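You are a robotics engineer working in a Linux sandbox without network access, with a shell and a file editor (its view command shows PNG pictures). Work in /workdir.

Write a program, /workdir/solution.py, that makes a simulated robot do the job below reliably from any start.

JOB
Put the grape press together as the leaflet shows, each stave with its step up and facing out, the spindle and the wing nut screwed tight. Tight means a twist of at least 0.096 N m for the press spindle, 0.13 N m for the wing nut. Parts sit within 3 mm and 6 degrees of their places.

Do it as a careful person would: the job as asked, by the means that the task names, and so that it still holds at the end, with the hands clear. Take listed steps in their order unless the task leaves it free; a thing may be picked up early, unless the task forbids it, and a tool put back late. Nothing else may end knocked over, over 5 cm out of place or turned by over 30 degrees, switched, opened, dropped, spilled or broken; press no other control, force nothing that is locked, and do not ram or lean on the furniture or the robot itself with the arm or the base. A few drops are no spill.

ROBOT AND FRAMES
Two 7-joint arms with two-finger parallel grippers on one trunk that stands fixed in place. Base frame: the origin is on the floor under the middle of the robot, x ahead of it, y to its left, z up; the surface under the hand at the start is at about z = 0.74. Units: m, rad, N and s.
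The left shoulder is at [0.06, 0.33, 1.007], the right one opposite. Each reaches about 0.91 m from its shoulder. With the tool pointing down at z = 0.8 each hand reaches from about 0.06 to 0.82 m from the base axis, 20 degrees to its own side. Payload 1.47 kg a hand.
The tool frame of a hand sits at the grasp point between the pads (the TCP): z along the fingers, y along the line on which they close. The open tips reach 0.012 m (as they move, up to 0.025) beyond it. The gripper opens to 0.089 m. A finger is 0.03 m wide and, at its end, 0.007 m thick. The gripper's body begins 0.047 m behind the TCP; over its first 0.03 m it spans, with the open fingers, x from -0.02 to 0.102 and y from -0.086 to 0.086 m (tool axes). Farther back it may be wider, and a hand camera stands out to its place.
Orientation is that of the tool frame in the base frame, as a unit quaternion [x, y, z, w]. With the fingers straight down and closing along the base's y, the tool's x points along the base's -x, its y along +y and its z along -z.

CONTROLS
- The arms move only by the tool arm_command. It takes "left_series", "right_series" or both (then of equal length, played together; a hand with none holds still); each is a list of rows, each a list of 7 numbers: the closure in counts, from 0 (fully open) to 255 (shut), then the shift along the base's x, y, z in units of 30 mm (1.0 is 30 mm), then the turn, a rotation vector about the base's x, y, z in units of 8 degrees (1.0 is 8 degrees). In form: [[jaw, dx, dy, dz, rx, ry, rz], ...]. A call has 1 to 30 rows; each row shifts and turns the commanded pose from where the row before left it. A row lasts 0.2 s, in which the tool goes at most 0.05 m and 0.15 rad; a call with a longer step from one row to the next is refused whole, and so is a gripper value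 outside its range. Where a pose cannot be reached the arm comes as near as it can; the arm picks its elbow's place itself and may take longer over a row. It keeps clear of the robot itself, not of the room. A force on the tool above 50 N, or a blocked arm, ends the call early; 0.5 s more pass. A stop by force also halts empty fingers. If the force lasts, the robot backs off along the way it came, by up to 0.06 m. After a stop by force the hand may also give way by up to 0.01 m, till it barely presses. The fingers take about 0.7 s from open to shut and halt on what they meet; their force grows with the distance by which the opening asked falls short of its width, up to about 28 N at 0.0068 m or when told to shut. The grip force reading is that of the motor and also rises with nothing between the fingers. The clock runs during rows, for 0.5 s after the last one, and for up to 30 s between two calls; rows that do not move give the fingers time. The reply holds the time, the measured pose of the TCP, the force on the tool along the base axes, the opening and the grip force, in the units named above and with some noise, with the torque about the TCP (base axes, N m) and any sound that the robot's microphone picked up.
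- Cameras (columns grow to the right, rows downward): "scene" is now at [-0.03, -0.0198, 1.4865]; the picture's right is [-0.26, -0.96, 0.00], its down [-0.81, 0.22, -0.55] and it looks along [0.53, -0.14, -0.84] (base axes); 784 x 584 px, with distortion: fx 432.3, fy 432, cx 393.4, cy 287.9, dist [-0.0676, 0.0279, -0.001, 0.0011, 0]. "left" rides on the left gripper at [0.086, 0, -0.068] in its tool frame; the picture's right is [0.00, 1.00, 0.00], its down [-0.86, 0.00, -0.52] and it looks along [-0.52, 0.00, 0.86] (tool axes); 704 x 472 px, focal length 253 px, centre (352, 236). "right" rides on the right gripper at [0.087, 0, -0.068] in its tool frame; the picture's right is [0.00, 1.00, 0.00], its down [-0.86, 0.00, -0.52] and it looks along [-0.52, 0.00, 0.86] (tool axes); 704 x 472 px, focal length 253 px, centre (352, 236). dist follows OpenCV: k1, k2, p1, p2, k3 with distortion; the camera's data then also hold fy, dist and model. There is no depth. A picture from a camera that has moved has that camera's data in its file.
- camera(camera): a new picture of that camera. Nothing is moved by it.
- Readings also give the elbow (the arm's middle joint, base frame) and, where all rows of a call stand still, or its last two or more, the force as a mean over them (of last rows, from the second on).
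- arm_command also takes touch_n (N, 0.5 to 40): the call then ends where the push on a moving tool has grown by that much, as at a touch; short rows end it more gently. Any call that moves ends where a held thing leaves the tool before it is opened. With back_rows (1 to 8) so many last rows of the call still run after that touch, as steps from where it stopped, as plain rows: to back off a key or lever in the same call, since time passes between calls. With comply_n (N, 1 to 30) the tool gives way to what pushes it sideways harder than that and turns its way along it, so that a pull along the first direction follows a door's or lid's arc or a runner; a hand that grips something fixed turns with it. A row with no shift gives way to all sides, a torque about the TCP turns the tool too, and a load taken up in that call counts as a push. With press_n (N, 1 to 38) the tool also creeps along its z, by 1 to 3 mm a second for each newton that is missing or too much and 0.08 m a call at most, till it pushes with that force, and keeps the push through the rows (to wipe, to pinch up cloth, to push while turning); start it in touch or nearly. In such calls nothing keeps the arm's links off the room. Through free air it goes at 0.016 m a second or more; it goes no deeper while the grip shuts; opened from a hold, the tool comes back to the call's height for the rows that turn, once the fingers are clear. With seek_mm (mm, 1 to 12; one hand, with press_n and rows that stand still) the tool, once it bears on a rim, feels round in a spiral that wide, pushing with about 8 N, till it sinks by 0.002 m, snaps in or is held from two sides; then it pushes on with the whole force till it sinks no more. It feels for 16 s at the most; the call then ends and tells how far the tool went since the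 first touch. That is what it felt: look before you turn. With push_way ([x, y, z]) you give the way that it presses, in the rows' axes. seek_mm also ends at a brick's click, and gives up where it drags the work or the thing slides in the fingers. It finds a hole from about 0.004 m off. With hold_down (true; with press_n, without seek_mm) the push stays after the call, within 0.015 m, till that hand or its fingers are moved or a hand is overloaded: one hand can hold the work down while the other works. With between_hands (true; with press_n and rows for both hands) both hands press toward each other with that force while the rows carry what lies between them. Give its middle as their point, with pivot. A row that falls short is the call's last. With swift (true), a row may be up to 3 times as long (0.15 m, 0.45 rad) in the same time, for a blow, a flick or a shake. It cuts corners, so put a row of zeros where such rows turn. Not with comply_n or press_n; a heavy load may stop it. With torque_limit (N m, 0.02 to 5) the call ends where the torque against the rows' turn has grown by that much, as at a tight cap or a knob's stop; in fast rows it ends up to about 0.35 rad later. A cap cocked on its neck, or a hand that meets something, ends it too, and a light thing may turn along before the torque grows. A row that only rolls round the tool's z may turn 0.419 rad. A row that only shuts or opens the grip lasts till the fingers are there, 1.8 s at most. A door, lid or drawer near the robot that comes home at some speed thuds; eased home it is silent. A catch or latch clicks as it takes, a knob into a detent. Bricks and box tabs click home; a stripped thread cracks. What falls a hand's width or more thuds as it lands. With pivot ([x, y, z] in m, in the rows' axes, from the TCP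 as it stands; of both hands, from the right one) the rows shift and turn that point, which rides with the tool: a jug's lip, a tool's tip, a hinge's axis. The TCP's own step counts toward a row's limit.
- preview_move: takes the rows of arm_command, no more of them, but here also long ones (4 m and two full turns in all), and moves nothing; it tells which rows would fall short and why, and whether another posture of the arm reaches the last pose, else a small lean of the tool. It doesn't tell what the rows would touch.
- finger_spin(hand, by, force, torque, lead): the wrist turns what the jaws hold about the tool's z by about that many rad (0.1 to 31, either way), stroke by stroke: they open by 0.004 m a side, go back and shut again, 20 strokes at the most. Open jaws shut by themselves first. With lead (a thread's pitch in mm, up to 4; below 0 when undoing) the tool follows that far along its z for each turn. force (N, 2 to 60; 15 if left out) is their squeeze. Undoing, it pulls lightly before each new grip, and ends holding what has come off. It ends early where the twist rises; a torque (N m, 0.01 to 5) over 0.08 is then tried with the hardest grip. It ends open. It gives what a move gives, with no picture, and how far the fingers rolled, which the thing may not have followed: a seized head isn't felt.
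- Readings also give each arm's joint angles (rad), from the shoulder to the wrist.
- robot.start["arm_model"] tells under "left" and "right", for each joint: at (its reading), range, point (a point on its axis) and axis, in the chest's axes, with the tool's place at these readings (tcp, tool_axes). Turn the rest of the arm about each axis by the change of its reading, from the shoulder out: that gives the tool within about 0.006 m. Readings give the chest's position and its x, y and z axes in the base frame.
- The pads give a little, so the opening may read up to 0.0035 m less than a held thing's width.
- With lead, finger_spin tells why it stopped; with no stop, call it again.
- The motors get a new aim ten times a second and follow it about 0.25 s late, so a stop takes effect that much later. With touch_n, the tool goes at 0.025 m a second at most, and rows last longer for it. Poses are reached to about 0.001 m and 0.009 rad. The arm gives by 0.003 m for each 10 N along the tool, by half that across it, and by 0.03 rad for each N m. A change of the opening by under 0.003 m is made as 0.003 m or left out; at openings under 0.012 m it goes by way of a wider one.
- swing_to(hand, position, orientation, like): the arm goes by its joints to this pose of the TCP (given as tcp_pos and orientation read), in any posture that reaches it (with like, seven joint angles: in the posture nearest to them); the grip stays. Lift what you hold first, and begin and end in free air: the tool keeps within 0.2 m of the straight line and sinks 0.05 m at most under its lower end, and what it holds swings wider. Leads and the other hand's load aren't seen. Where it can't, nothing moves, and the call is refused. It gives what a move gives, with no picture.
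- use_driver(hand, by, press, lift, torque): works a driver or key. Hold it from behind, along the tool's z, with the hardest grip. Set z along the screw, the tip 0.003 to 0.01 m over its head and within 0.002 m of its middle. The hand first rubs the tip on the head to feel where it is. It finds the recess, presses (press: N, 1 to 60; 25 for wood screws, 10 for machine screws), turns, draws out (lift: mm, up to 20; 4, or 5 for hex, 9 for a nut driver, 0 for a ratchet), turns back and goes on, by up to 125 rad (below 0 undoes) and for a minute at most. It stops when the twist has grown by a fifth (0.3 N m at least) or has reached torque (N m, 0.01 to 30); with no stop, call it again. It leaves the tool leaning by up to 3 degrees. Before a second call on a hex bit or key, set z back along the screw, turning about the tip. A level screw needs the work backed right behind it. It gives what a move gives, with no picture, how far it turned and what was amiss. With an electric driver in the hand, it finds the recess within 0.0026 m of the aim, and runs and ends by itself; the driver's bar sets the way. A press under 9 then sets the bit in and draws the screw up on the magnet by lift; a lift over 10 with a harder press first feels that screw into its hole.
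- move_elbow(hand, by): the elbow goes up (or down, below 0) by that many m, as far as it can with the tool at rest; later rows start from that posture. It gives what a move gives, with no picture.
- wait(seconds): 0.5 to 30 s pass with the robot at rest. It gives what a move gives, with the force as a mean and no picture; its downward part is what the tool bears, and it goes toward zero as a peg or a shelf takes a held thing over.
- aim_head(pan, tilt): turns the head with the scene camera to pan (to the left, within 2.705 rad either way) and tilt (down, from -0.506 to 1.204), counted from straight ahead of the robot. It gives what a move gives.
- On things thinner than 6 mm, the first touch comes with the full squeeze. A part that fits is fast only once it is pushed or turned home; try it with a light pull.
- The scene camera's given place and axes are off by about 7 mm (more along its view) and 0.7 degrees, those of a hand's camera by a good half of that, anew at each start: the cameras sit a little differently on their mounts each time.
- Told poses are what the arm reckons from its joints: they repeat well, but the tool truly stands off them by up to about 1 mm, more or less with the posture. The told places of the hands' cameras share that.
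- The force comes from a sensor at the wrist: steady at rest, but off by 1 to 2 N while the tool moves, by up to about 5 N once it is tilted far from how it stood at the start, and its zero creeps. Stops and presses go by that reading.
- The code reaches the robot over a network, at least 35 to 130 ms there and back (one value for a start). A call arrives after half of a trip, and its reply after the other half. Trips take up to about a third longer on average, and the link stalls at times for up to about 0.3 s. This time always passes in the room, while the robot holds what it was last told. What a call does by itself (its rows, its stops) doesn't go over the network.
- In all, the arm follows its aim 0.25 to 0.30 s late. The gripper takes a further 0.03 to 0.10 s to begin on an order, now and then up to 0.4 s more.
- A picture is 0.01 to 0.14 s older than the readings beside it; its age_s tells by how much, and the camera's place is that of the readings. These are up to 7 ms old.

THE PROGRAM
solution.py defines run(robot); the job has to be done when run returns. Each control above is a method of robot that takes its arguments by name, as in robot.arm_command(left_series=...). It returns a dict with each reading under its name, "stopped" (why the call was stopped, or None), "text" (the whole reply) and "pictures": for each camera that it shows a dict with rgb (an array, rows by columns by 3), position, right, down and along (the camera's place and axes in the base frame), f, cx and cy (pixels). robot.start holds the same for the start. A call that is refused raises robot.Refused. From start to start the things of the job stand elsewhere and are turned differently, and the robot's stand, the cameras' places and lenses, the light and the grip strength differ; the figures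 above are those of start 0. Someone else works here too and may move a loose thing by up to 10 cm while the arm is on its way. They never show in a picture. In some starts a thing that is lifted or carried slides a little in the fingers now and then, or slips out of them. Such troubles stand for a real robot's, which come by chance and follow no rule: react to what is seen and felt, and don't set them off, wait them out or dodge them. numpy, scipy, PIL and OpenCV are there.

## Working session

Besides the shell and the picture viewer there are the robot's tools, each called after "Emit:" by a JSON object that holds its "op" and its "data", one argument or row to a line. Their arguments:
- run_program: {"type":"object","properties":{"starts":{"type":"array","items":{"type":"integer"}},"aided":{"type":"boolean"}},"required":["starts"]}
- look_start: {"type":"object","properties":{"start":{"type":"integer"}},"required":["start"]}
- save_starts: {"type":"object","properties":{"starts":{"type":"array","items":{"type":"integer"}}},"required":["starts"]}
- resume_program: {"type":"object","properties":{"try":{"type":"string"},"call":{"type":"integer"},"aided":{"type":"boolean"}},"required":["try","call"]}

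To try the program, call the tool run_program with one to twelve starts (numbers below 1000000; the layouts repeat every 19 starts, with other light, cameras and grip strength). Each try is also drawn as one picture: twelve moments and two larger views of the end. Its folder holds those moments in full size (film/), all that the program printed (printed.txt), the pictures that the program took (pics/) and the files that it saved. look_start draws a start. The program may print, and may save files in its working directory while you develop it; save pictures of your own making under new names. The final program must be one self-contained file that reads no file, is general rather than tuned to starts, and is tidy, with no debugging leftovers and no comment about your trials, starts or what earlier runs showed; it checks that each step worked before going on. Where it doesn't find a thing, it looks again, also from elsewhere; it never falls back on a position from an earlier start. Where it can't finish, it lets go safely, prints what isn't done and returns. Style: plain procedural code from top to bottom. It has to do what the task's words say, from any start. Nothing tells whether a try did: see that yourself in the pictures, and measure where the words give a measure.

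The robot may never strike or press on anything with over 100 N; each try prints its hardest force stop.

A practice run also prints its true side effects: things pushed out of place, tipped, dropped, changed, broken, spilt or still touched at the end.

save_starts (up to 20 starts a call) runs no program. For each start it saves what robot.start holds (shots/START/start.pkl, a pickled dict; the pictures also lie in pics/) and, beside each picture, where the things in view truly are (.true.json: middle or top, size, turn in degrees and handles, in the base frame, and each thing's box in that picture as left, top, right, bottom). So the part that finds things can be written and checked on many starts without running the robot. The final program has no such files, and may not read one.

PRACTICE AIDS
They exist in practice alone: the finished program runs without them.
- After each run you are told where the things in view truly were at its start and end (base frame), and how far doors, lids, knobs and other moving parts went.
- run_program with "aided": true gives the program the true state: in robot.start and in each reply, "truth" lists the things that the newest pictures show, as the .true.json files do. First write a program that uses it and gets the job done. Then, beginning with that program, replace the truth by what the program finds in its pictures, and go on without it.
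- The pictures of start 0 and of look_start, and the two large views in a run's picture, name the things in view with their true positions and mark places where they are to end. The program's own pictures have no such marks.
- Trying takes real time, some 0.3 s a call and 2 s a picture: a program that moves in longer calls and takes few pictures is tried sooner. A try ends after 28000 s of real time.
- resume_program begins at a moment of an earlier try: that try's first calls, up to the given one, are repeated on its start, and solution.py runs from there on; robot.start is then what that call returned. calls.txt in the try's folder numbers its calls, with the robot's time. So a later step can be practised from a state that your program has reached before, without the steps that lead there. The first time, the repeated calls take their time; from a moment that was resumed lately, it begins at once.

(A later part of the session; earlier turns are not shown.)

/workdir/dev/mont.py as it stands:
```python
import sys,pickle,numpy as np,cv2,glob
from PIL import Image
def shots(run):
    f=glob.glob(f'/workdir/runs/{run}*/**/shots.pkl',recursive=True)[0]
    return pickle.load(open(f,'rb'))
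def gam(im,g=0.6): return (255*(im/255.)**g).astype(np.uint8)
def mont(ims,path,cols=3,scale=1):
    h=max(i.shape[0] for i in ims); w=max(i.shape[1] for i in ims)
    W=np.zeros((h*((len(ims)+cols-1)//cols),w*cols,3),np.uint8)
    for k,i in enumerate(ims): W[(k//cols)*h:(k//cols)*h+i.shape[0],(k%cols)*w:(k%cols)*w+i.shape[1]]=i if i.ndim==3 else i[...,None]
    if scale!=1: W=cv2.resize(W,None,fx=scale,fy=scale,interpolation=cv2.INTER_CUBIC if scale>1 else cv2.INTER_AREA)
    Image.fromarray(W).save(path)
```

```bash
cd /workdir; cat src/30_vision.py; cat dev/t.py
```

```text
# ---------------------------------------------------------------- seeing

def tip_depth(width):
    """How far the fingertips reach beyond the TCP at this opening."""
    return np.sqrt(0.055 ** 2 - (width / 2 - 0.009) ** 2) - 0.030


def finger_solids(width):
    tip, half = tip_depth(width), width / 2
    solids = [prism(rectangle(-0.03, 0.04, -0.1, 0.1), -0.1, -0.045)]
    for turn in (0, 180):
        solids.append(prism(rectangle(-0.018, 0.018, half - 0.0005, half + 0.011, turn), -0.06, tip + 0.002))
        solids.append(prism(rectangle(-0.020, 0.020, half - 0.0005, half + 0.020, turn), -0.06, tip - 0.014))
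        solids.append(prism(rectangle(-0.022, 0.022, half - 0.0005, 0.1, turn), -0.06, tip - 0.040))
    return solids


def told_camera(picture):
    pose = pose_of(picture["position"])
    pose[:3, :3] = Rotation.from_matrix(np.c_[picture["right"], picture["down"], picture["along"]]).as_matrix()
    return pose


def make_view(hand, picture, width):
    image = 255 * (np.asarray(picture["rgb"], np.float32) / 255) ** 0.7
    told = told_camera(picture)
    tool = told @ inverse(state[hand]["camera"])
    return dict(hand=hand, image=cv2.GaussianBlur(image, (0, 0), 0.6), told=told, tool=tool,
                f=picture["f"], centre=np.array([picture["cx"] - 0.5, picture["cy"] - 0.5]),
                solids=moved_solids(tool, finger_solids(width)))


def camera_of(view):
    return view["told"] @ nudge(state[view["hand"]]["mount"])


def project(view, points):
    local = carry(inverse(camera_of(view)), points)
    return local[..., :2] / np.maximum(local[..., 2:], 0.005) * view["f"] + view["centre"]


def project_edges(view, points, directions):
    """Pixels of edge samples, and the edges' unit normals in the picture."""
    pixels = project(view, points)
    along = project(view, points + directions * 1e-4) - pixels
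    return pixels, along[..., ::-1] * [1, -1] / (np.linalg.norm(along, axis=-1, keepdims=True) + 1e-9)


def in_picture(view, pixels):
    return ((pixels > 5) & (pixels < np.array(view["image"].shape[1::-1]) - 6)).all(-1)


def hidden(view, points, solids):
    """Which points have one of the solids between them and the camera."""
    rays = camera_of(view)[:3, 3] - points
    result = np.zeros(len(points), bool)
    for solid in solids:
        slope = rays @ solid[:, :3].T + 1e-12
        crossing = (solid[:, 3] - 0.0004 - points @ solid[:, :3].T) / slope
        enter = np.where(slope < 0, crossing, 0).max(1)
        leave = np.where(slope > 0, crossing, 1).min(1)
        result |= enter < leave
    return result


def edge_field(view):
    """Per pixel, the direction of the edge as a doubled angle, with a length near 1 on any clear edge."""
    if "field" not in view:
        gx, gy = (cv2.Sobel(view["image"], cv2.CV_32F, *order) / 8 for order in ((1, 0), (0, 1)))
        xx, yy, xy = (gx * gx).sum(2), (gy * gy).sum(2), (gx * gy).sum(2)
        scale = (xx + yy + cv2.GaussianBlur(xx + yy, (0, 0), 2)) / 2 + 25
        view["field"] = cv2.GaussianBlur(np.dstack([(xx - yy) / scale, 2 * xy / scale]), (0, 0), 0.8)
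    return view["field"]


def edge_scores(view, part, yaw, places):
    """How well the picture agrees with the part's edges, for each of the places."""
    middle = pose_of(np.median(places, axis=0), yaw)
    edges = moved(pose_of(yaw=yaw), part["sparse"])
    edges = edges[~hidden(view, edges[:, :3] + middle[:3, 3], moved_solids(middle, part["solids"]))]
    field, scores = edge_field(view), []
    for chunk in np.array_split(places, len(places) // 2000 + 1):
        pixels, normals = project_edges(view, chunk[:, None] + edges[:, :3], edges[:, 3:])
        inside = in_picture(view, pixels)
        at = np.rint(pixels * inside[..., None]).astype(int)
        seen = field[at[..., 1], at[..., 0]]
        nx, ny = normals[..., 0], normals[..., 1]
        scores.append(((seen[..., 0] * (nx * nx - ny * ny) + seen[..., 1] * 2 * nx * ny) * inside).mean(1))
    return np.concatenate(scores)


def grid(centre, span, step, heights=(0.0,)):
    xs = np.arange(-round(span / step), round(span / step) + 1) * step
    return np.stack(np.meshgrid(xs, xs, heights), -1).reshape(-1, 3) + centre


def search(view, part, places, yaws):
    """The best of these places and yaws for the part, and its score."""
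    scores = np.array([edge_scores(view, part, yaw, places) for yaw in yaws])
    turn, place = np.unravel_index(scores.argmax(), scores.shape)
    return pose_of(places[place], yaws[turn]), scores.max()


def match(view, part, pose, reach, solids=()):
    """Pairs the part's visible edge samples with edges of the picture up to reach pixels away."""
    edges = moved(pose, part["edges"])
    pixels, normals = project_edges(view, edges[:, :3], edges[:, 3:])
    blocking = [*view["solids"], *moved_solids(pose, part["solids"]), *solids]
    visible = in_picture(view, pixels) & ~hidden(view, edges[:, :3], blocking)
    points, pixels, normals = part["edges"][visible, :3], pixels[visible], normals[visible]
    if not len(points):
        return dict(view=view, points=points, pixels=pixels, normals=normals, visible=0, close=0)
    steps = np.arange(-reach - 0.5, reach + 0.51, 0.25)
    probes = (pixels[:, None] + normals[:, None] * steps[:, None]).astype(np.float32)
    colours = cv2.remap(view["image"], probes[..., 0], probes[..., 1], cv2.INTER_CUBIC)
    contrast, steps = np.linalg.norm(colours[:, 4:] - colours[:, :-4], axis=2), steps[2:-2]
    before, here, after = contrast[:, :-2], contrast[:, 1:-1], contrast[:, 2:]
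    worth = np.sqrt(here) * (here >= before) * (here > after) * (here > 5) * np.exp(-0.5 * (steps[1:-1] / reach) ** 2)
    best = np.arange(len(points)), worth.argmax(1)
    a, b, c = before[best], here[best], after[best]
    offsets = steps[1:-1][best[1]] + 0.125 * (a - c) / np.minimum(a - 2 * b + c, -1e-6)
    found = worth[best] > 0
    return dict(view=view, points=points[found], pixels=(pixels + normals * offsets[:, None])[found],
                normals=normals[found], visible=len(points), close=int((found & (abs(offsets) < 0.8)).sum()))


def solve(matches, start, change, slack, tolerance, tune=False):
    """Refines the change of a pose, and with tune the camera's mount, to bring the edges onto their matches."""
    arm = state[matches[0]["view"]["hand"]]
    weight = 1 / np.r_[slack, MOUNT_SLACK if tune else [1e-9] * 6] ** 2
    for _ in range(5):
        pose = start @ nudge(change)
        normal, gradient = np.diag(weight), weight * np.r_[change, arm["mount"] * tune]
        for found in matches:
            view, points, normals = found["view"], found["points"], found["normals"]
            to_camera = inverse(camera_of(view)) @ pose
            local = carry(to_camera, points)
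            flat = local[:, :2] / local[:, 2:]
            error = ((flat * view["f"] + view["centre"] - found["pixels"]) * normals).sum(1)
            pull = np.c_[normals, -(normals * flat).sum(1)] * view["f"] / local[:, 2:]
            own = pull @ to_camera[:3, :3]
            rows = np.c_[own, np.cross(points, own), -pull, -np.cross(local, pull)]
            trust = 1 / (1 + (error / tolerance) ** 2) / 0.6 ** 2
            normal += rows.T @ (rows * trust[:, None])
            gradient += rows.T @ (error * trust)
        step = -np.linalg.solve(normal, gradient)
        change = change + step[:6]
        if tune:
            arm["mount"] = arm["mount"] + step[6:]
    return change


def fit(views, part, start, slack, solids=(), tune=False, reaches=(3, 2, 1.5, 1.5)):
    """Fits the part to the views. Gives its pose and the share of its visible edges that were seen there."""
    change = np.zeros(6)
    for reach in reaches:
        matches = [match(view, part, start @ nudge(change), reach, solids) for view in views]
        change = solve(matches, start, change, slack, reach / 4, tune)
    pose = start @ nudge(change)
    matches = [match(view, part, pose, 1.5, solids) for view in views]
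    return pose, sum(m["close"] for m in matches) / max(30, sum(m["visible"] for m in matches))


MOUNT_SLACK = [0.004] * 3 + [0.01] * 3
LYING = [0.005, 0.005, 0.0003, 1e-5, 1e-5, 0.05]
FREE = [0.01] * 3 + [0.05] * 3

import sys,glob,pickle,json,time
sys.path.insert(0,'/workdir/dev')
from mont import shots,gam,mont
exec(''.join(open(f).read() for f in sorted(glob.glob('/workdir/src/*.py')) if not f.endswith('99_hook.py')))
np.set_printoptions(suppress=True,linewidth=170,precision=2)
CAM=pose_of([0.0865,0,-0.068]); _a=np.arcsin(0.5185); CAM[:3,:3]=np.array([[0,1,0],[-np.cos(_a),0,-np.sin(_a)],[-np.sin(_a),0,np.cos(_a)]]).T
def load(run):
    s=shots(run)
    for h in ('left','right'):
        cs=[c for c in s if c['hand']==h]
        if not cs: continue
        Ts=[]
        for c in cs:
            T=pose_of(c['tcp']); T[:3,:3]=Rotation.from_quat(c['quat']).as_matrix(); Ts.append(inverse(T)@told_camera(c))
        T=np.median(Ts,0); T[:3,:3]=Rotation.from_matrix(T[:3,:3]).as_matrix()
        state[h]=dict(camera=T,mount=np.zeros(6))
    V=[]
    for c in s:
        if c['hand']=='scene': continue
        v=make_view(c['hand'],c,c['w']); v['name']=c['name']; v['rgb']=c['rgb']; V.append(v)
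    return V,s[0].get('T')
def show(v,part,pose,half=None,k=4,solids=(),found=True):
    e=moved(pose,part['edges']); px=project(v,e[:,:3])
    vis=in_picture(v,px)&~hidden(v,e[:,:3],[*v['solids'],*moved_solids(pose,part['solids']),*solids])
    q=px[vis] if vis.any() else px
    c=(q.min(0)+q.max(0))/2; half=half or int((q.max(0)-q.min(0)).max()/2+10)
    x0,y0=int(c[0]-half),int(c[1]-half); 
    if k is None or k>20: k=(k or 500)/(2*half)
    M=np.array([[k,0,-k*x0],[0,k,-k*y0]],float)
    im=cv2.warpAffine(gam(v['rgb'],0.6),M,(int(2*half*k),int(2*half*k)),flags=cv2.INTER_CUBIC)
    for p in px[vis]: cv2.circle(im,(int(round((p[0]-x0)*k*8)),int(round((p[1]-y0)*k*8))),8,(0,255,0),-1,cv2.LINE_AA,3)
    return im
def residuals(items,part):
    """items: (view,pose,mount,solids). Per edge group: offset along the level normal and in z (mm)."""
    for gi,g in enumerate(part['groups']):
        A=[];b=[];nv=0;nc=0
        sub=dict(part,edges=g)
        for v,pose,mount,sol in items:
            state[v['hand']]['mount']=mount
            m=match(v,sub,pose,2,sol); nv+=m['visible']; nc+=m['close']
            if not len(m['points']): continue
            idx=[np.argmin(abs(g[:,:3]-p).sum(1)) for p in m['points']]; t=g[idx,3:]
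            n=np.c_[t[:,1],-t[:,0],0*t[:,0]]; z=np.tile([0,0,1.],(len(t),1))
            if abs(t[0,2])>0.9: n=np.tile([1.,0,0],(len(t),1)); z=np.tile([0,1.,0],(len(t),1))
            f=lambda d:((project(v,carry(pose,m['points']+d))-m['pixels'])*m['normals']).sum(1)
            e=f(0); A.append(np.c_[f(n*1e-3)-e,f(z*1e-3)-e]); b.append(-e)
        if not A: print(gi,'none'); continue
        A=np.vstack(A); b=np.concatenate(b); x=np.zeros(2)
        for _ in range(20):
            w=1/(1+((A@x-b)/0.4)**2); x=np.linalg.solve(A.T@(A*w[:,None])+np.eye(2)*1e-1,A.T@(b*w))
        print(gi,'p0',g[0,:3]*1000,'out,z',x,'n',len(b),'vis',nv,'close %.2f'%(nc/max(nv,1)),'mad %.2f'%np.median(abs(A@x-b)))
RUNS=['013_start19','013_start21']+['014_start%d'%k for k in (0,9,26,30,35,41)]
def profile(items,r,z,solids=(),reach=2.5,bins=180):
    part=shape([ring(r,z,bins)],solids); A=[];B=[]
    for v,pose,mount,sol in items:
        state[v['hand']]['mount']=mount; m=match(v,part,pose,reach,sol)
        if not len(m['points']): continue
        c=inverse(pose)@camera_of(v); d=np.c_[(m['pixels']-v['centre'])/v['f'],np.ones(len(m['pixels']))]@c[:3,:3].T
        P=c[:3,3]+d*((z-c[2,3])/d[:,2])[:,None]; A.append(np.arctan2(P[:,1],P[:,0])); B.append(np.hypot(P[:,0],P[:,1]))
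    A=np.concatenate(A);B=np.concatenate(B); k=np.round(A/2/np.pi*bins).astype(int)%bins
    pr=np.array([np.median(B[k==i]) if (k==i).any() else np.nan for i in range(bins)]); pr[np.isnan(pr)]=np.nanmean(pr)
    F=np.fft.rfft(pr-pr.mean())/bins*2; top=np.argsort(-abs(F))[:3]
    print('mean %.2f'%(pr.mean()*1e3),[(int(n),round(abs(F[n])*1e3,2),round(-np.degrees(np.angle(F[n]))/max(n,1),1)) for n in top],'min %.2f max %.2f'%(pr.min()*1e3,pr.max()*1e3))
    return pr
def tune(make,x,items,slack,rounds=4):
    """items: list of [views,pose,mount,solids]; fits geometry parameters (mm) with a free pose per item."""
    names=list(x); v0=np.array([x[n] for n in names],float)
    mk=lambda v:make(**{n:a*1e-3 for n,a in zip(names,v)})
    for it in range(rounds):
        part=mk(v0); D=[(mk(v0+np.eye(len(v0))[i]*1e-4)['edges'][:,:3]-part['edges'][:,:3])/1e-4 for i in range(len(v0))]
        from scipy.spatial import cKDTree
        tree=cKDTree(part['edges'][:,:3]); N=np.eye(len(v0))*3.; g=np.zeros(len(v0)); Q=[]
        for I in items:
            vs,p,m,sol=I; state[vs[0]['hand']]['mount']=m; p,q=fit(vs,part,p,slack,sol,reaches=(2.5,2,1.5)); I[1]=p; Q.append(q); rows=[];es=[]
            for v in vs:
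                mm=match(v,part,p,2,sol)
                if not len(mm['points']): continue
                idx=tree.query(mm['points'])[1]; f=lambda P:((project(v,carry(p,P))-mm['pixels'])*mm['normals']).sum(1)
                e=f(mm['points']); rows.append(np.c_[np.array([(f(mm['points']+d[idx]*1e-2)-e)/1e-2 for d in D]).T,np.array([(f(carry(nudge(np.eye(6)[i]*1e-5),mm['points']))-e)/1e-5*slack[i] for i in range(6)]).T]); es.append(e)
            A=np.vstack(rows); e=np.concatenate(es); w=1/(1+(e/0.5)**2); H=A.T@(A*w[:,None]); b=A.T@(e*w); n=len(v0)
            C=np.linalg.inv(H[n:,n:]+np.eye(6)*0.36); N+=H[:n,:n]-H[:n,n:]@C@H[n:,:n]; g+=b[:n]-H[:n,n:]@C@b[n:]
        v0=v0-1.5*np.linalg.solve(N,g)
    print({n:round(float(a),2) for n,a in zip(names,v0)},'q',np.array(Q))
    return mk(v0)
```

```bash
cd /workdir; cat dev/lib0.py dev/e11.py; cat dev/t1.py; cat dev/t7.py; cat dev/t9.py
```

```text
import numpy as np, time, pickle
from scipy.spatial.transform import Rotation as Rot
S={}
MODEL={'left': {'at': [0.73583, -0.24016, -0.06789, 1.96402, -0.01658, 1.41616, -2.46964], 'range': [[-3.05433, 3.05433], [-2.02458, 2.05949], [-3.05433, 3.05433], [-0.05236, 3.15905], [-3.05433, 3.05433], [-1.65806, 3.10669], [-3.05433, 3.05433]], 'point': [[0.06, 0.33, 0.0], [0.06, 0.33, 0.0], [0.0083, 0.3768, 0.2846], [0.0484, 0.3453, 0.297], [0.3233, 0.1281, 0.3212], [0.3233, 0.1281, 0.3212], [0.3829, 0.0807, 0.2243]], 'axis': [[0.0, 0.0, -1.0], [0.6712, 0.7413, 0.0], [0.1763, -0.1597, -0.9713], [0.6208, 0.7838, -0.0161], [-0.7731, 0.6155, 0.153], [0.6229, 0.7823, 0.0003], [-0.001, 0.0004, 1.0]], 'slides': [False, False, False, False, False, False, False], 'tcp': [0.383, 0.0806, 0.0745], 'tool_axes': [[-1.0, 0.0005, -0.001], [0.0005, 1.0, -0.0004], [0.001, -0.0004, -1.0]]}, 'right':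 {'at': [1.29294, -0.7388, -0.75363, 2.23228, -0.48171, 1.5043, -2.41972], 'range': [[-3.05433, 3.05433], [-2.02458, 2.05949], [-3.05433, 3.05433], [-0.05236, 3.15905], [-3.05433, 3.05433], [-1.65806, 3.10669], [-3.05433, 3.05433]], 'point': [[0.06, -0.33, 0.0], [0.06, -0.33, 0.0], [0.0059, -0.5197, 0.2166], [0.0482, -0.5024, 0.2424], [0.3319, -0.3006, 0.2881], [0.3319, -0.3006, 0.2881], [0.3891, -0.2506, 0.1911]], 'axis': [[0.0, 0.0, 1.0], [-0.9616, 0.2743, 0.0], [-0.1847, -0.6476, 0.7393], [-0.5624, 0.6865, 0.4608], [0.7494, 0.6587, -0.0667], [-0.6603, 0.751, -0.0017], [0.0008, -0.0015, -1.0]], 'slides': [False, False, False, False, False, False, False], 'tcp': [0.3892, -0.2508, 0.0413], 'tool_axes': [[-1.0, 0.0007, -0.0008], [0.0007, 1.0, -0.0015], [0.0008, -0.0015, -1.0]]}}
def down(yaw=0,pitch=0,roll=0):
    return Rot.from_euler('z',yaw,degrees=True)*Rot.from_euler('yx',[-pitch,roll],degrees=True)*Rot.from_quat([0,1,0,0])
def init(robot):
    S['robot']=robot; S['r']=robot.start; S['jaw']={'left':0,'right':0}; S['shots']=[]
    S['model']=robot.start.get('arm_model') or MODEL; S['cmd']={h:pose(h) for h in ('left','right')}
def pose(h):
    r=S['r']; return np.array(r[h+'_tcp_pos']),Rot.from_quat(r[h+'_orientation'])
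def fk(h,q):
    m=S['model'][h]; R=np.eye(3); t=np.zeros(3); pts=[]; axs=[]
    for i in range(7):
        a=np.array(m['axis'][i]); p=np.array(m['point'][i])+[0,0,1.007]
        pts.append(R@p+t); axs.append(R@a)
        Ri=Rot.from_rotvec(a/np.linalg.norm(a)*(q[i]-m['at'][i])).as_matrix()
        t=t+R@(p-Ri@p); R=R@Ri
    return R@(np.array(m['tcp'])+[0,0,1.007])+t,R@np.array(m['tool_axes']).T,np.array(pts),np.array(axs)
def ik(h,p,R):
    sg=-1 if h=='left' else 1
    sh=np.array([0.06,0.33 if h=='left' else -0.33])
    az=np.arctan2(p[1]-sh[1],p[0]-sh[0]); x=R.apply([1,0,0])
    yaw=np.arctan2(x[1],x[0])
    best=None
    q7=(az-yaw+np.pi)%(2*np.pi)-np.pi
    for q7 in (q7,-q7):
      q=np.array([sg*az,0,0,1.9,0,1.3,q7])
      for it in range(40):
        t,M,pts,axs=fk(h,q)
        e=np.r_[p-t,(R*Rot.from_matrix(M).inv()).as_rotvec()]
        J=np.vstack([np.cross(axs,t-pts).T,axs.T]); J[:,2]=0
        dq=J.T@np.linalg.solve(J@J.T+1e-4*np.eye(6),e); q+=dq*min(1,0.4/(abs(dq).max()+1e-9))
      if best is None or np.linalg.norm(e)<best[0]-1e-4: best=(np.linalg.norm(e),q)
    q=best[1]; q[6]=(q[6]+np.pi)%(2*np.pi)-np.pi
    return q,best[0]
def note(h,tag,r):
    S['r']=r
    extra=[l for l in r['text'].split('\n') if not l.startswith(('left_','right_','chest','head','time','stops so','left joints','right joints'))]
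    print(tag,h[0],r['time'],r[h+'_tcp_pos'],'F',r[h+'_wrist_force'],'T',r[h+'_ft_torque'],'w',r[h+'_grip_width'],r[h+'_grasp_force'],[e.replace('; the commanded pose now lies on the row\'s line, as far along as the tool got','').replace('the force on the tool changed by as much as was asked','TOUCH') for e in extra if 'mean force' not in e] or '')
    return r
def swing(h,p,R):
    q,e=ik(h,np.array(p),R)
    try:
        r=S['robot'].swing_to(hand=h,position=list(map(float,p)),orientation=list(map(float,R.as_quat())),like=list(map(float,np.clip(q,-3.05,3.05))))
    except S['robot'].Refused as ex:
        print('REFUSED',p,q.round(2),e,ex); return None
    S['cmd'][h]=(np.array(p,float),R)
    return note(h,'swing',r)
def move(h,p,R=None,jaw=None,step=0.04,**kw):
    p0,R0=S['cmd'][h]
    if R is None: R=R0
    if jaw is not None: S['jaw'][h]=jaw
    d=np.array(p)-p0; w=(R*R0.inv()).as_rotvec()
    n=min(30,int(max(np.linalg.norm(d)/step,np.linalg.norm(w)/0.13))+1)
    row=[S['jaw'][h]]+list(map(float,d/n/0.03))+list(map(float,np.degrees(w)/n/8))
    r=note(h,'move',S['robot'].arm_command(**{h+'_series':[row]*n+[[row[0]]+[0]*6]*min(30-n,2)},**kw))
    S['cmd'][h]=(pose(h)[0],R) if r['stopped'] else (np.array(p,float),R)
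    return r
def jaw(h,j):
    S['jaw'][h]=j
    return note(h,f'jaw {j}',S['robot'].arm_command(**{h+'_series':[[j,0,0,0,0,0,0]]}))
def cam(h,name):
    r=S['robot'].camera(camera=h); c=dict(r['pictures'][h]); c['name']=name; c['hand']=h
    if h!='scene':
        c['tcp']=S['r'][h+'_tcp_pos']; c['quat']=S['r'][h+'_orientation']; c['q']=S['r'][h+'_joint angles']; c['w']=S['r'][h+'_grip_width']
    c['truth']=r.get('truth')
    S['shots'].append(c); return c
def view(h,target,dist,yaw,pitch,name,row=150):
    R=down(yaw,pitch)
    d=np.array([-0.52,0,0.854])+np.array([-0.854,0,-0.52])*(row-236)/253; d/=np.linalg.norm(d)
    p=np.array(target)-R.apply(d)*dist-R.apply([0.086,0,-0.068])
    if swing(h,p,R) is not None:
        S['robot'].wait(seconds=0.5); cam(h,name)
def save():
    pickle.dump(S['shots'],open('shots.pkl','wb'))
def width(h,w):
    return jaw(h,int(round(255*(1-w/0.0888))))
def rel(h,d,**kw):
    return move(h,S['cmd'][h][0]+np.array(d),**kw)
def wait(h,s=0.6):
    return note(h,'wait',S['robot'].wait(seconds=s))

def press(h,n=3,**kw):
    r=note(h,f'press {kw}',S['robot'].arm_command(**{h+'_series':[[S['jaw'][h]]+[0]*6]*n},**kw)); S['cmd'][h]=(pose(h)[0],S['cmd'][h][1]); return r
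def spin(h,**kw):
    r=note(h,f'spin {kw}',S['robot'].finger_spin(hand=h,**kw)); S['cmd'][h]=pose(h); S['jaw'][h]=int(round(255*(1-r[h+'_grip_width']/0.0888))); print('   yaw',Rot.from_quat(r[h+'_orientation']).as_euler('xyz',degrees=True).round(1),r[h+'_joint angles']); return r
def turn(h,deg,n=1,**kw):
    r=note(h,f'turn {deg}',S['robot'].arm_command(**{h+'_series':[[S['jaw'][h],0,0,0,0,0,deg/n/8]]*n},**kw))
    S['cmd'][h]=(S['cmd'][h][0],pose(h)[1]); return r
def tipdepth(w): return 0.012+np.sqrt(0.055**2-(w/2-0.009)**2)-0.042
SH={'left':np.array([0.06,0.33]),'right':np.array([0.06,-0.33])}
PARK={'left':[0.30,0.36,1.10],'right':[0.30,-0.50,1.10]}
def unit(a): return np.array([np.cos(np.radians(a)),np.sin(np.radians(a)),0])
def azi(h,p): return np.degrees(np.arctan2(p[1]-SH[h][1],p[0]-SH[h][0]))
def shot(h,p,R,name):
    if swing(h,p,R) is not None:
        S['r']=S['robot'].wait(seconds=0.5); cam(h,name)
def run(robot):
    import io,contextlib
    init(robot)
    T=robot.start['truth']
    if isinstance(T,dict): T=T.get('things') or sum([v if isinstance(v,list) else v['things'] for v in T.values()],[])
    get=lambda n:[t for t in T if t['name']==n]
    b=get('press base')[0]; C=np.array(b['centre'])+0.0125*unit(b['yaw']+90); C[2]=0.796
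    buf=io.StringIO()
    with contextlib.redirect_stdout(buf):
        swing('left',PARK['left'],down(180)); 
        for h in ('right','left'):
            shot(h,[0.52,-0.28 if h=='right' else 0.22,1.08],down(180,-25),'survey')
            az=azi(h,C); d=np.linalg.norm(C[:2]-SH[h]); back=max(0,d-0.64)
            for k,(j7,pitch,roll,bk,side,z) in enumerate([(0,0,0,0.0,0,0.15),(120,0,0,0.02,0.05,0.14),(-120,0,0,0.02,-0.05,0.14),(0,-30,0,0.08,0.0,0.13),(80,0,0,0.08,-0.03,0.14),(-80,0,0,0.08,0.03,0.14),(90,0,22,0.0,0,0.14),(-90,-25,0,0.03,0.06,0.13)]):
                p=C-unit(az)*(back+bk)+unit(az+90)*side+[0,0,z]
                shot(h,p,down(az+180+j7,pitch,roll),f'cal{k}')
            if h=='right':
                for n,z in (('pocket hoop',0.90),('drain disc',0.86)):
                    if get(n):
                        p=np.array(get(n)[0]['centre']); p[2]=z
                        shot(h,p-[0.03,0,0],down(90 if n[0]=='p' else 120),n)
            else:
                if get('top hoop'):
                    p=np.array(get('top hoop')[0]['centre']); p[2]=0.92; shot(h,p,down(azi(h,p)+180),'top hoop')
                st=get('oak stave'); rc=np.mean([t['centre'] for t in st],0); y=st[0]['yaw']; rc[2]=0.96
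                shot(h,rc-unit(y+90)*0.03,down(y-90,-25),'rackA')
                shot(h,rc-unit(y+90)*0.05+[0,0,0.0],down(y+35),'rackB')
                width(h,0.03)
                for t in (st[1],st[4]):
                    p=np.array(t['centre']); p[2]=0.90; shot(h,p,down(t['yaw']),'stave')
            swing(h,PARK[h],down(180))
    print('\n'.join(l[:200] for l in buf.getvalue().split('\n') if 'REFUSED' in l or 'stop' in l))
    S['shots'][0]['T']=T
    save()
exec(open('/workdir/dev/t.py').read())
Q=[]; out={}; items=[]
def calib(views,guess):
    ms=[]
    for v in views:
        p,s=search(v,BASE,grid(guess[:3,3],0.018,0.001,np.arange(-0.01,0.011,0.002)),[yaw_of(guess)])
        p,q=fit([v],BASE,p,FREE); Q.append(q); ms.append(match(v,BASE,p,1.5))
    sl=[0.02,0.02,0.01,1e-5,1e-5,0.1]
    ch=solve(ms,guess,np.zeros(6),sl,10,True); ch=solve(ms,guess,ch,sl,1,True)
    return fit(views,BASE,guess@nudge(ch),sl,tune=True,reaches=(2,1.5,1.5))
for run in RUNS:
    V,T=load(run); b=[t for t in T if t['name']=='press base'][0]
    guess=pose_of(np.r_[np.array(b['centre'][:2])+0.0125*heading(b['yaw']+90)[:2],0.74],b['yaw']+90)
    for h in ('right','left'):
        vs=[v for v in V if v['hand']==h and v['name'].startswith('cal')]
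        for name,sub in (('all',range(8)),('a',(0,1,2,7)),('b',(3,4,5,6))):
            state[h]['mount']=np.zeros(6); t=time.time()
            p,q=calib([vs[i] for i in sub],guess)
            print(run,h,name,(p[:3,3]-guess[:3,3])*1000,'%.2f q%.2f'%(yaw_of(p)-yaw_of(guess),q),state[h]['mount']*1000,'%.1fs'%(time.time()-t))
            if name=='all':
                out[run,h]=(state[h]['mount'].copy(),p); items+=[(v,p,state[h]['mount'].copy(),()) for v in vs]
                print('    ',np.array([(fit([v],BASE,p,LYING)[0][:2,3]-p[:2,3])*1000 for v in vs]).ravel().round(1),np.array(Q[-8:]))
pickle.dump(out,open('dev/cal.pkl','wb'))
residuals(items,BASE)
exec(open('/workdir/dev/t.py').read())
cal=pickle.load(open('dev/cal.pkl','rb')); R=pickle.load(open('dev/rack.pkl','rb'))
SLOTS=[pose_of((x,y,0.006)) for x in (0.03,-0.03) for y in np.arange(-2.5,3)*0.05]
def make(bt,bw,sz,t0,t1,tw,rz,r0,r1,rl):
    B,Tn=rectangle(-bt,bt,-bw,bw),rectangle(t0,t1,-tw,tw)
    st=shape([outline(Tn,0.105),outline(B,sz),np.vstack([line([*c,0.0221],[*c,0.085]) for c in B]),np.vstack([line([*c,0.0871],[*c,0.104]) for c in Tn])],[prism(B,0,sz),prism(Tn,0.08,0.105)])
    rails=[rectangle(r0,r1,-rl,rl,t) for t in (0,180)]
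    return shape([np.vstack([moved(p,g) for p in SLOTS]) for g in st['groups']]+[outline(r,rz) for r in rails],[s for p in SLOTS for s in moved_solids(p,st['solids'])])
items=[]
for run in RUNS[2:]:
    V,T=load(run); items+=[[[v],R[run],cal[run,'left'][0],()] for v in V if v['name'] in ('rackA','rackB','stave')]
part=tune(make,dict(bt=5.6,bw=13.8,sz=86,t0=-5.75,t1=1.0,tw=11.8,rz=25,r0=13.1,r1=47.2,rl=150.3),items,[.005,.005,.003,1e-5,1e-5,.05],6)
for k,run in enumerate(RUNS[2:]):
    P=np.array([[*I[1][:3,3],np.radians(yaw_of(I[1]))] for I in items[4*k:4*k+4]]); print(run,((P-P.mean(0))*1e3).round(1).tolist(),(P[:,2].mean()-cal[run,'left'][1][2,3])*1e3)
exec(open('/workdir/dev/t.py').read())
cal=pickle.load(open('dev/cal.pkl','rb')); found=pickle.load(open('dev/found.pkl','rb'))
def nut(hr,hz,ir,fr,fz,wt,z1,z2,z3,x3):
    w=[line([s*a[0],y,a[1]],[s*b[0],y,b[1]]) for s in (1,-1) for y in (wt,-wt) for a,b in (((0.016,z1),(0.027,z2)),((0.027,z2),(0.037,z3)))]
    return shape([ring(hr,hz,40),ring(ir,hz,26),ring(fr,fz,56),np.vstack(w),np.vstack([line([s*x3,-0.0031,z3-0.004],[s*x3,0.0031,z3-0.004]) for s in (1,-1)])],
      [cylinder(0.0142,0,hz)]+[prism(rectangle(0.014,0.038,-wt,wt,t),0.008,0.026) for t in (0,180)]+[prism(rectangle(0.024,0.038,-wt,wt,t),0.008,0.032) for t in (0,180)],yaws=range(-90,90,6))
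x=dict(hr=14.4,hz=24.6,ir=9.1,fr=20.8,fz=4,wt=3.5,z1=27,z2=36,z3=35,x3=39.5); part=nut(**{k:v/1e3 for k,v in x.items()}); items=[]
V,T=load('003_start0'); m=cal['014_start0','right'][0]
items.append([[v for v in V if v['name']=='nut'],pose_of((0.3129,-0.2153,0.74),-59),m,()])
for run in RUNS[3:]:
    V,T=load(run); h='left'; m,b=cal[run,h]; state[h]['mount']=m; v=[v for v in V if v['name']=='survey' and v['hand']==h][0]
    pl=grid(b[:3,3]+[-0.2,0.08,0],0.13,0.002); pl=pl[np.linalg.norm(pl-b[:3,3],axis=1)>0.14]
    p,s=search(v,part,pl,range(0,180,20)); p,s=search(v,part,grid(p[:3,3],0.003,0.001),part['yaws']); print(run,p[:3,3]-b[:3,3],yaw_of(p),s)
    vs=[v for v in V if v['hand']==h and match(v,part,p,2)['visible']>110 and np.linalg.norm(camera_of(v)[:3,3]-p[:3,3])<0.33]
    if vs and s>0.45: items.append([vs,p,m,()])
part=tune(nut,x,items,[.005,.005,.0003,1e-5,1e-5,.1],8)
ims=[]
for I in items[:4]:
    state[I[0][0]['hand']]['mount']=I[2]; ims.append(show(I[0][0],part,I[1],k=450))
def stand(a,z,r,t): return shape([ring(a,z,4),ring(r,t,18),ring(0.0088,z,26)],[cylinder(0.008,0,0.145)],yaws=range(-45,45,5))
x=dict(a=26.3,z=50,r=6.15,t=146.6); part=stand(**{k:v/1e3 for k,v in x.items()})
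V,T=load('003_start0'); m=cal['014_start0','right'][0]; state['right']['mount']=m; vs=[v for v in V if v['name']=='spindle']
p,s=search(vs[0],part,grid([0.54,-0.62,0.74],0.01,0.001),part['yaws']); items=[[vs,p,m,()]]
for run in RUNS[2:]:
    V,T=load(run); h='right'; m,b=cal[run,h]; state[h]['mount']=m; v=V[0]
    pl=grid(b[:3,3]+[0,-0.42,0],0.2,0.003)
    p,s=search(v,part,pl,range(-45,45,15)); p,s=search(v,part,grid(p[:3,3],0.003,0.001),part['yaws']); print(run,p[:3,3]-b[:3,3],yaw_of(p),s,fit([v],part,p,LYING)[1])
    if s>0.45: items.append([[v],p,m,()])
part=tune(stand,x,items,[.005,.005,.0003,1e-5,1e-5,.1],8)
for I in items[:4]:
    state[I[0][0]['hand']]['mount']=I[2]; ims.append(show(I[0][0],part,I[1],k=450))
mont(ims,'pics/a.png',4)
# leaflet
for run,pts in (('014_start9',[(1645,133),(1927,133),(1556,2)]),('014_start41',[(1626,771),(1810,771),(1562,662)])):
    V,T=load(run); m,b=cal[run,'right']; state['right']['mount']=m; v=V[0]; c=camera_of(v)
    uv=(np.array(pts)-[1478.4,0 if run[-1]=='9' else 660.8])/0.7
    d=np.c_[(uv-v['centre'])/v['f'],np.ones(3)]@c[:3,:3].T; P=c[:3,3]+d*((0.74-c[2,3])/d[:,2])[:,None]
    print((P[:2]-b[:3,3]).round(3).tolist(),(c[:3,3]+d[2]*(P[0,1]-c[1,3])/d[2,1]-b[:3,3]).round(3).tolist())
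```

View /workdir/start0/pics/000_scene.png

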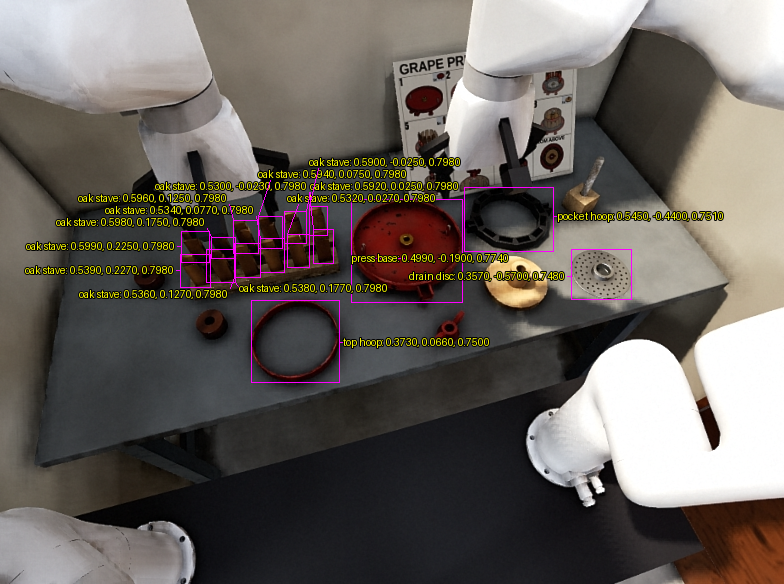

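```bash
cd /workdir; ls pics | head -50; ls shots; cat dev/mont.py; for f in 4 5 6 7 8 9 10; do echo "--- e$f"; cat dev/e$f.py; done | cut -c1-220
```

```text
a.png
b.png
leaf.png
m0.png
m12.png
m18.png
m6.png
orth.png
0
1
10
11
12
13
14
15
16
17
18
2
3
4
5
6
7
8
9
import sys,pickle,numpy as np,cv2,glob
from PIL import Image
def shots(run):
    f=glob.glob(f'/workdir/runs/{run}*/**/shots.pkl',recursive=True)[0]
    return pickle.load(open(f,'rb'))
def gam(im,g=0.6): return (255*(im/255.)**g).astype(np.uint8)
def mont(ims,path,cols=3,scale=1):
    h=max(i.shape[0] for i in ims); w=max(i.shape[1] for i in ims)
    W=np.zeros((h*((len(ims)+cols-1)//cols),w*cols,3),np.uint8)
    for k,i in enumerate(ims): W[(k//cols)*h:(k//cols)*h+i.shape[0],(k%cols)*w:(k%cols)*w+i.shape[1]]=i if i.ndim==3 else i[...,None]
    if scale!=1: W=cv2.resize(W,None,fx=scale,fy=scale,interpolation=cv2.INTER_CUBIC if scale>1 else cv2.INTER_AREA)
    Image.fromarray(W).save(path)
--- e4
def run(robot):
    init(robot); h='left'
    width(h,0.03)
    C=np.array([0.5122,-0.1892,0])
    swing(h,[0.5334,-0.0228,0.92],down(-92))
    move(h,[0.5334,-0.0228,0.860]); jaw(h,255); cam(h,'gripped'); rel(h,[0,0,0.06]); cam(h,'held')
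    phi=120; u=np.array([np.cos(np.radians(phi)),np.sin(np.radians(phi)),0]); t=np.array([-u[1],u[0],0])
    P=C+u*(0.074-0.0025)
    R=down(phi+90)
    swing(h,P+[0,0,0.93],R)
    move(h,P+[0,0,0.921]); cam(h,'over')
    for du,dt in [(0,0),(0.6,0),(1.2,0),(-0.6,0),(-1.2,0),(0,0.6),(0,1.2),(0,-0.6),(0,-1.2)]:
        Q=P+(u*du+t*dt)/1000
        move(h,Q+[0,0,0.921]); r=move(h,Q+[0,0,0.909],touch_n=3,step=0.002)
        print('##',du,dt,r['stopped'] is None,((pose(h)[0]-P)@np.c_[u,t]*1000).round(1),pose(h)[0][2])
    for du,dt in [(1.5,0),(-1.5,1.5),(0,-2.5)]:
        Q=P+(u*du+t*dt)/1000
        move(h,[*pose(h)[0][:2],0.922]);move(h,Q+[0,0,0.921]); r=move(h,Q+[0,0,0.909],touch_n=3,step=0.002)
        r=press(h,press_n=8,seek_mm=4)
        print('## seek',du,dt,((pose(h)[0]-P)@np.c_[u,t]*1000).round(1),pose(h)[0][2],r[h+'_orientation']); wait(h)
    cam(h,'in')
    width(h,0.02); rel(h,[0,0,0.04]); cam(h,'after')
    save()
--- e5
def run(robot):
    init(robot); h='right'
    width(h,0.04)
    swing(h,[0.5406,-0.6152,0.96],down(-90))
    move(h,[0.5406,-0.6152,0.8917]); jaw(h,255); cam(h,'gripped'); rel(h,[0,0,0.07],step=0.02); wait(h); cam(h,'held')
    swing(h,[0.40,-0.14,1.05],down(90))
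    swing('left',[0.40,0.0,1.0],down(-90,45)); wait('left'); cam('left','side'); cam(h,'held')
    swing('left',[0.35,0.2,1.08],down(-80))
    C=np.array([0.5128,-0.1907,0])
    swing(h,C+[0,0,0.98],down(180))
    move(h,C+[0,0,0.955]); cam(h,'over')
    move(h,C+[0,0,0.92],touch_n=3,step=0.002); wait(h); cam(h,'touch')
    press(h,press_n=6,seek_mm=3); wait(h); cam(h,'seek')
    spin(h,by=6.28,lead=2,torque=0.12); cam(h,'spun')
    spin(h,by=31,lead=2,torque=0.12); cam(h,'spun')
    save()
--- e6
def run(robot):
    init(robot); h='right'
    print({k:v for k,v in robot.start.items() if not k.startswith(('left','right','chest','pictures','truth','text'))})
    S['jaw'][h]=184
    C=np.array([0.5124,-0.1905,0])
    move(h,C+[0,0,0.9334],down(180)); jaw(h,255); wait(h)
    for i in range(7):
        r=turn(h,-2)
        if abs(r['right_ft_torque'][2])>0.17: break
    width(h,0.05); rel(h,[0,0,0.05]); cam(h,'spindle'); move(h,S['cmd'][h][0],down(90)); cam(h,'spindle')
    width(h,0.06)
    P=np.array([0.3817,-0.3837,0])
    swing(h,P+[0,0,0.96],down(-160))
    move(h,P+[0,0,0.796-0.012+0.024]); jaw(h,255); cam(h,'gripped')
    move(h,P+[0,0,1.02]); cam(h,'held')
    move(h,C+[0,0,1.02]); move(h,C+[0,0,1.005]); cam(h,'over')
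    r=move(h,C+[0,0,0.97],touch_n=3,step=0.003)
    if r['stopped']: press(h,press_n=5,seek_mm=3)
    r=move(h,[*pose(h)[0][:2],0.86],touch_n=4,step=0.005); wait(h); cam(h,'down')
    swing('left',[0.51,-0.04,0.93],down(-90,45)); cam('left','side')
    swing('left',[0.35,0.2,1.08],down(-80))
    width(h,0.05); rel(h,[0,0,0.12]); cam(h,'plate'); move(h,S['cmd'][h][0],down(100)); cam(h,'plate')
    save()
--- e7
def run(robot):
    init(robot); h='right'
    S['jaw'][h]=184
    C=np.array([0.5122,-0.1904,0])
    r=spin(h,by=15,lead=2,torque=0.13); print([l for l in r['text'].split('\n') if not l.startswith(('left_','right_','chest'))])
    move(h,[*C[:2],pose(h)[0][2]],down(180)); jaw(h,255); wait(h)
    for i in range(10):
        r=turn(h,-2)
        if abs(r['right_ft_torque'][2])>0.17: break
    width(h,0.05); rel(h,[0,0,0.05]); cam(h,'spindle'); move(h,S['cmd'][h][0],down(90)); cam(h,'spindle')
    width(h,0.06)
    P=np.array([0.3817,-0.3837,0])
    swing(h,P+[0,0,0.96],down(-160))
    move(h,P+[0,0,0.796-0.008+0.024]); jaw(h,255)
    move(h,P+[0,0,1.02])
    move(h,C+[0,0,1.02]); move(h,C+[0,0,1.005])
    r=move(h,C+[0,0,0.97],touch_n=3,step=0.003)
    if r['stopped']: press(h,press_n=5,seek_mm=3)
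    r=move(h,[*pose(h)[0][:2],0.881],touch_n=4,step=0.005); width(h,0.045); rel(h,[0,0,0.12]); cam(h,'plate')
    swing(h,[0.35,-0.5,1.1],down(90))
    h='left'; C=np.array([0.5122,-0.1893,0])
    for k in range(2):
        B=np.array([[0.4453,0.2178,0],[0.594,0.337,0]][k])
        az=np.degrees(np.arctan2(B[1]-0.33,B[0]-0.06))
        R=down(az+180,-20); z=R.apply([0,0,1])
        width(h,0.075)
        swing(h,B+[0,0,0.93],R)
        if k==1:
            c=cam(h,'block'); break
        move(h,B+[0,0,0.7688-0.014]-z*0.0226); jaw(h,255); cam(h,'gripped')
        rel(h,[0,0,0.22]); cam(h,'held')
        R=down(131,-20); z=R.apply([0,0,1])
        swing(h,C+[0,0,0.96]-z*0.0226,R); move(h,C+[0,0,0.947]-z*0.0226); cam(h,'over')
        r=move(h,C+[0,0,0.93]-z*0.0226,touch_n=3,step=0.003)
        if r['stopped']: press(h,press_n=5,seek_mm=3,push_way=[0,0,-1])
        r=move(h,[*pose(h)[0][:2],0.87],touch_n=4,step=0.005); cam(h,'down'); width(h,0.06); rel(h,[0,0,0.1]); cam(h,'placed')
    save()
--- e8
def run(robot):
    init(robot)
    h='left'; C=np.array([0.5115,-0.1885,0]); S['jaw'][h]=40
    B=np.array([0.5926,0.3426,0])
    R=down(181,-20); z=R.apply([0,0,1])
    swing(h,B+[0,0,0.9],R)
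    move(h,B+[0,0,0.7688-0.014]-z*0.0226); jaw(h,255)
    rel(h,[0,0,0.22])
    R=down(131,-20); z=R.apply([0,0,1])
    swing(h,C+[0,0,0.96]-z*0.0226,R); move(h,C+[0,0,0.947]-z*0.0226)
    r=move(h,C+[0,0,0.93]-z*0.0226,touch_n=3,step=0.003)
    if r['stopped']: press(h,press_n=5,seek_mm=3,push_way=[0,0,-1])
    else: r=move(h,[*pose(h)[0][:2],0.87],touch_n=4,step=0.005)
    width(h,0.06); rel(h,[0,0,0.08])
    swing(h,[0.35,0.2,1.08],down(-80))
    h='right'; N=np.array([0.3129,-0.2154,0]); C=np.array([0.5124,-0.1904,0])
    width(h,0.05)
    swing(h,N+[0,0,0.85],down(120.5))
    move(h,N+[0,0,0.748+0.0245]); jaw(h,255); cam(h,'gripped'); move(h,N+[0,0,0.99]); cam(h,'held')
    swing(h,C+[0,0,0.99],down(-70)); move(h,C+[0,0,0.965]); cam(h,'over')
    r=move(h,C+[0,0,0.93],touch_n=3,step=0.002); wait(h); cam(h,'touch')
    press(h,press_n=5,seek_mm=3); wait(h); cam(h,'seek')
    for i in range(6):
        r=turn(h,-30,3,torque_limit=0.1)
    cam(h,'turned')
    save()
--- e9
def rows(h,rs,**kw):
    r=note(h,'rows',S['robot'].arm_command(**{h+'_series':rs},**kw)); S['cmd'][h]=pose(h); return r
def yawof(h):
    x=pose(h)[1].apply([-1,0,0]); return np.degrees(np.arctan2(x[1],x[0]))
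def run(robot):
    init(robot)
    h='right'; S['jaw'][h]=255
    print(yawof(h))
    for k in range(14):
        jaw(h,0)
        rows(h,[[0,0,0,0,0,0,22.5/8]]*8+[[0]*7]*2)
        jaw(h,255)
        r=rows(h,[[255,0,0,-0.001/12/0.03,0,0,-15/8]]*12+[[255]+[0]*6]*3,torque_limit=0.08)
        print(k,yawof(h))
        if r['stopped']: break
    cam(h,'seated')
    for k in range(12):
        r=rows(h,[[255,0,0,0,0,0,-2/8]]*2+[[255]+[0]*6]*3); print(yawof(h))
        if abs(r['right_ft_torque'][2])>0.3: break
    save()
--- e10
def rows(h,rs,**kw):
    r=note(h,'rows',S['robot'].arm_command(**{h+'_series':rs},**kw)); S['cmd'][h]=pose(h); return r
def yawof(h):
    x=pose(h)[1].apply([-1,0,0]); return np.degrees(np.arctan2(x[1],x[0]))
def run(robot):
    init(robot)
    h='right'; S['jaw'][h]=255
    for k in range(14):
        r=rows(h,[[255,0,0,0,0,0,-2/8]]*2+[[255]+[0]*6]*3); print(round(yawof(h),1))
        if abs(r['right_ft_torque'][2])>0.9: break
    cam(h,'x'); save()
```

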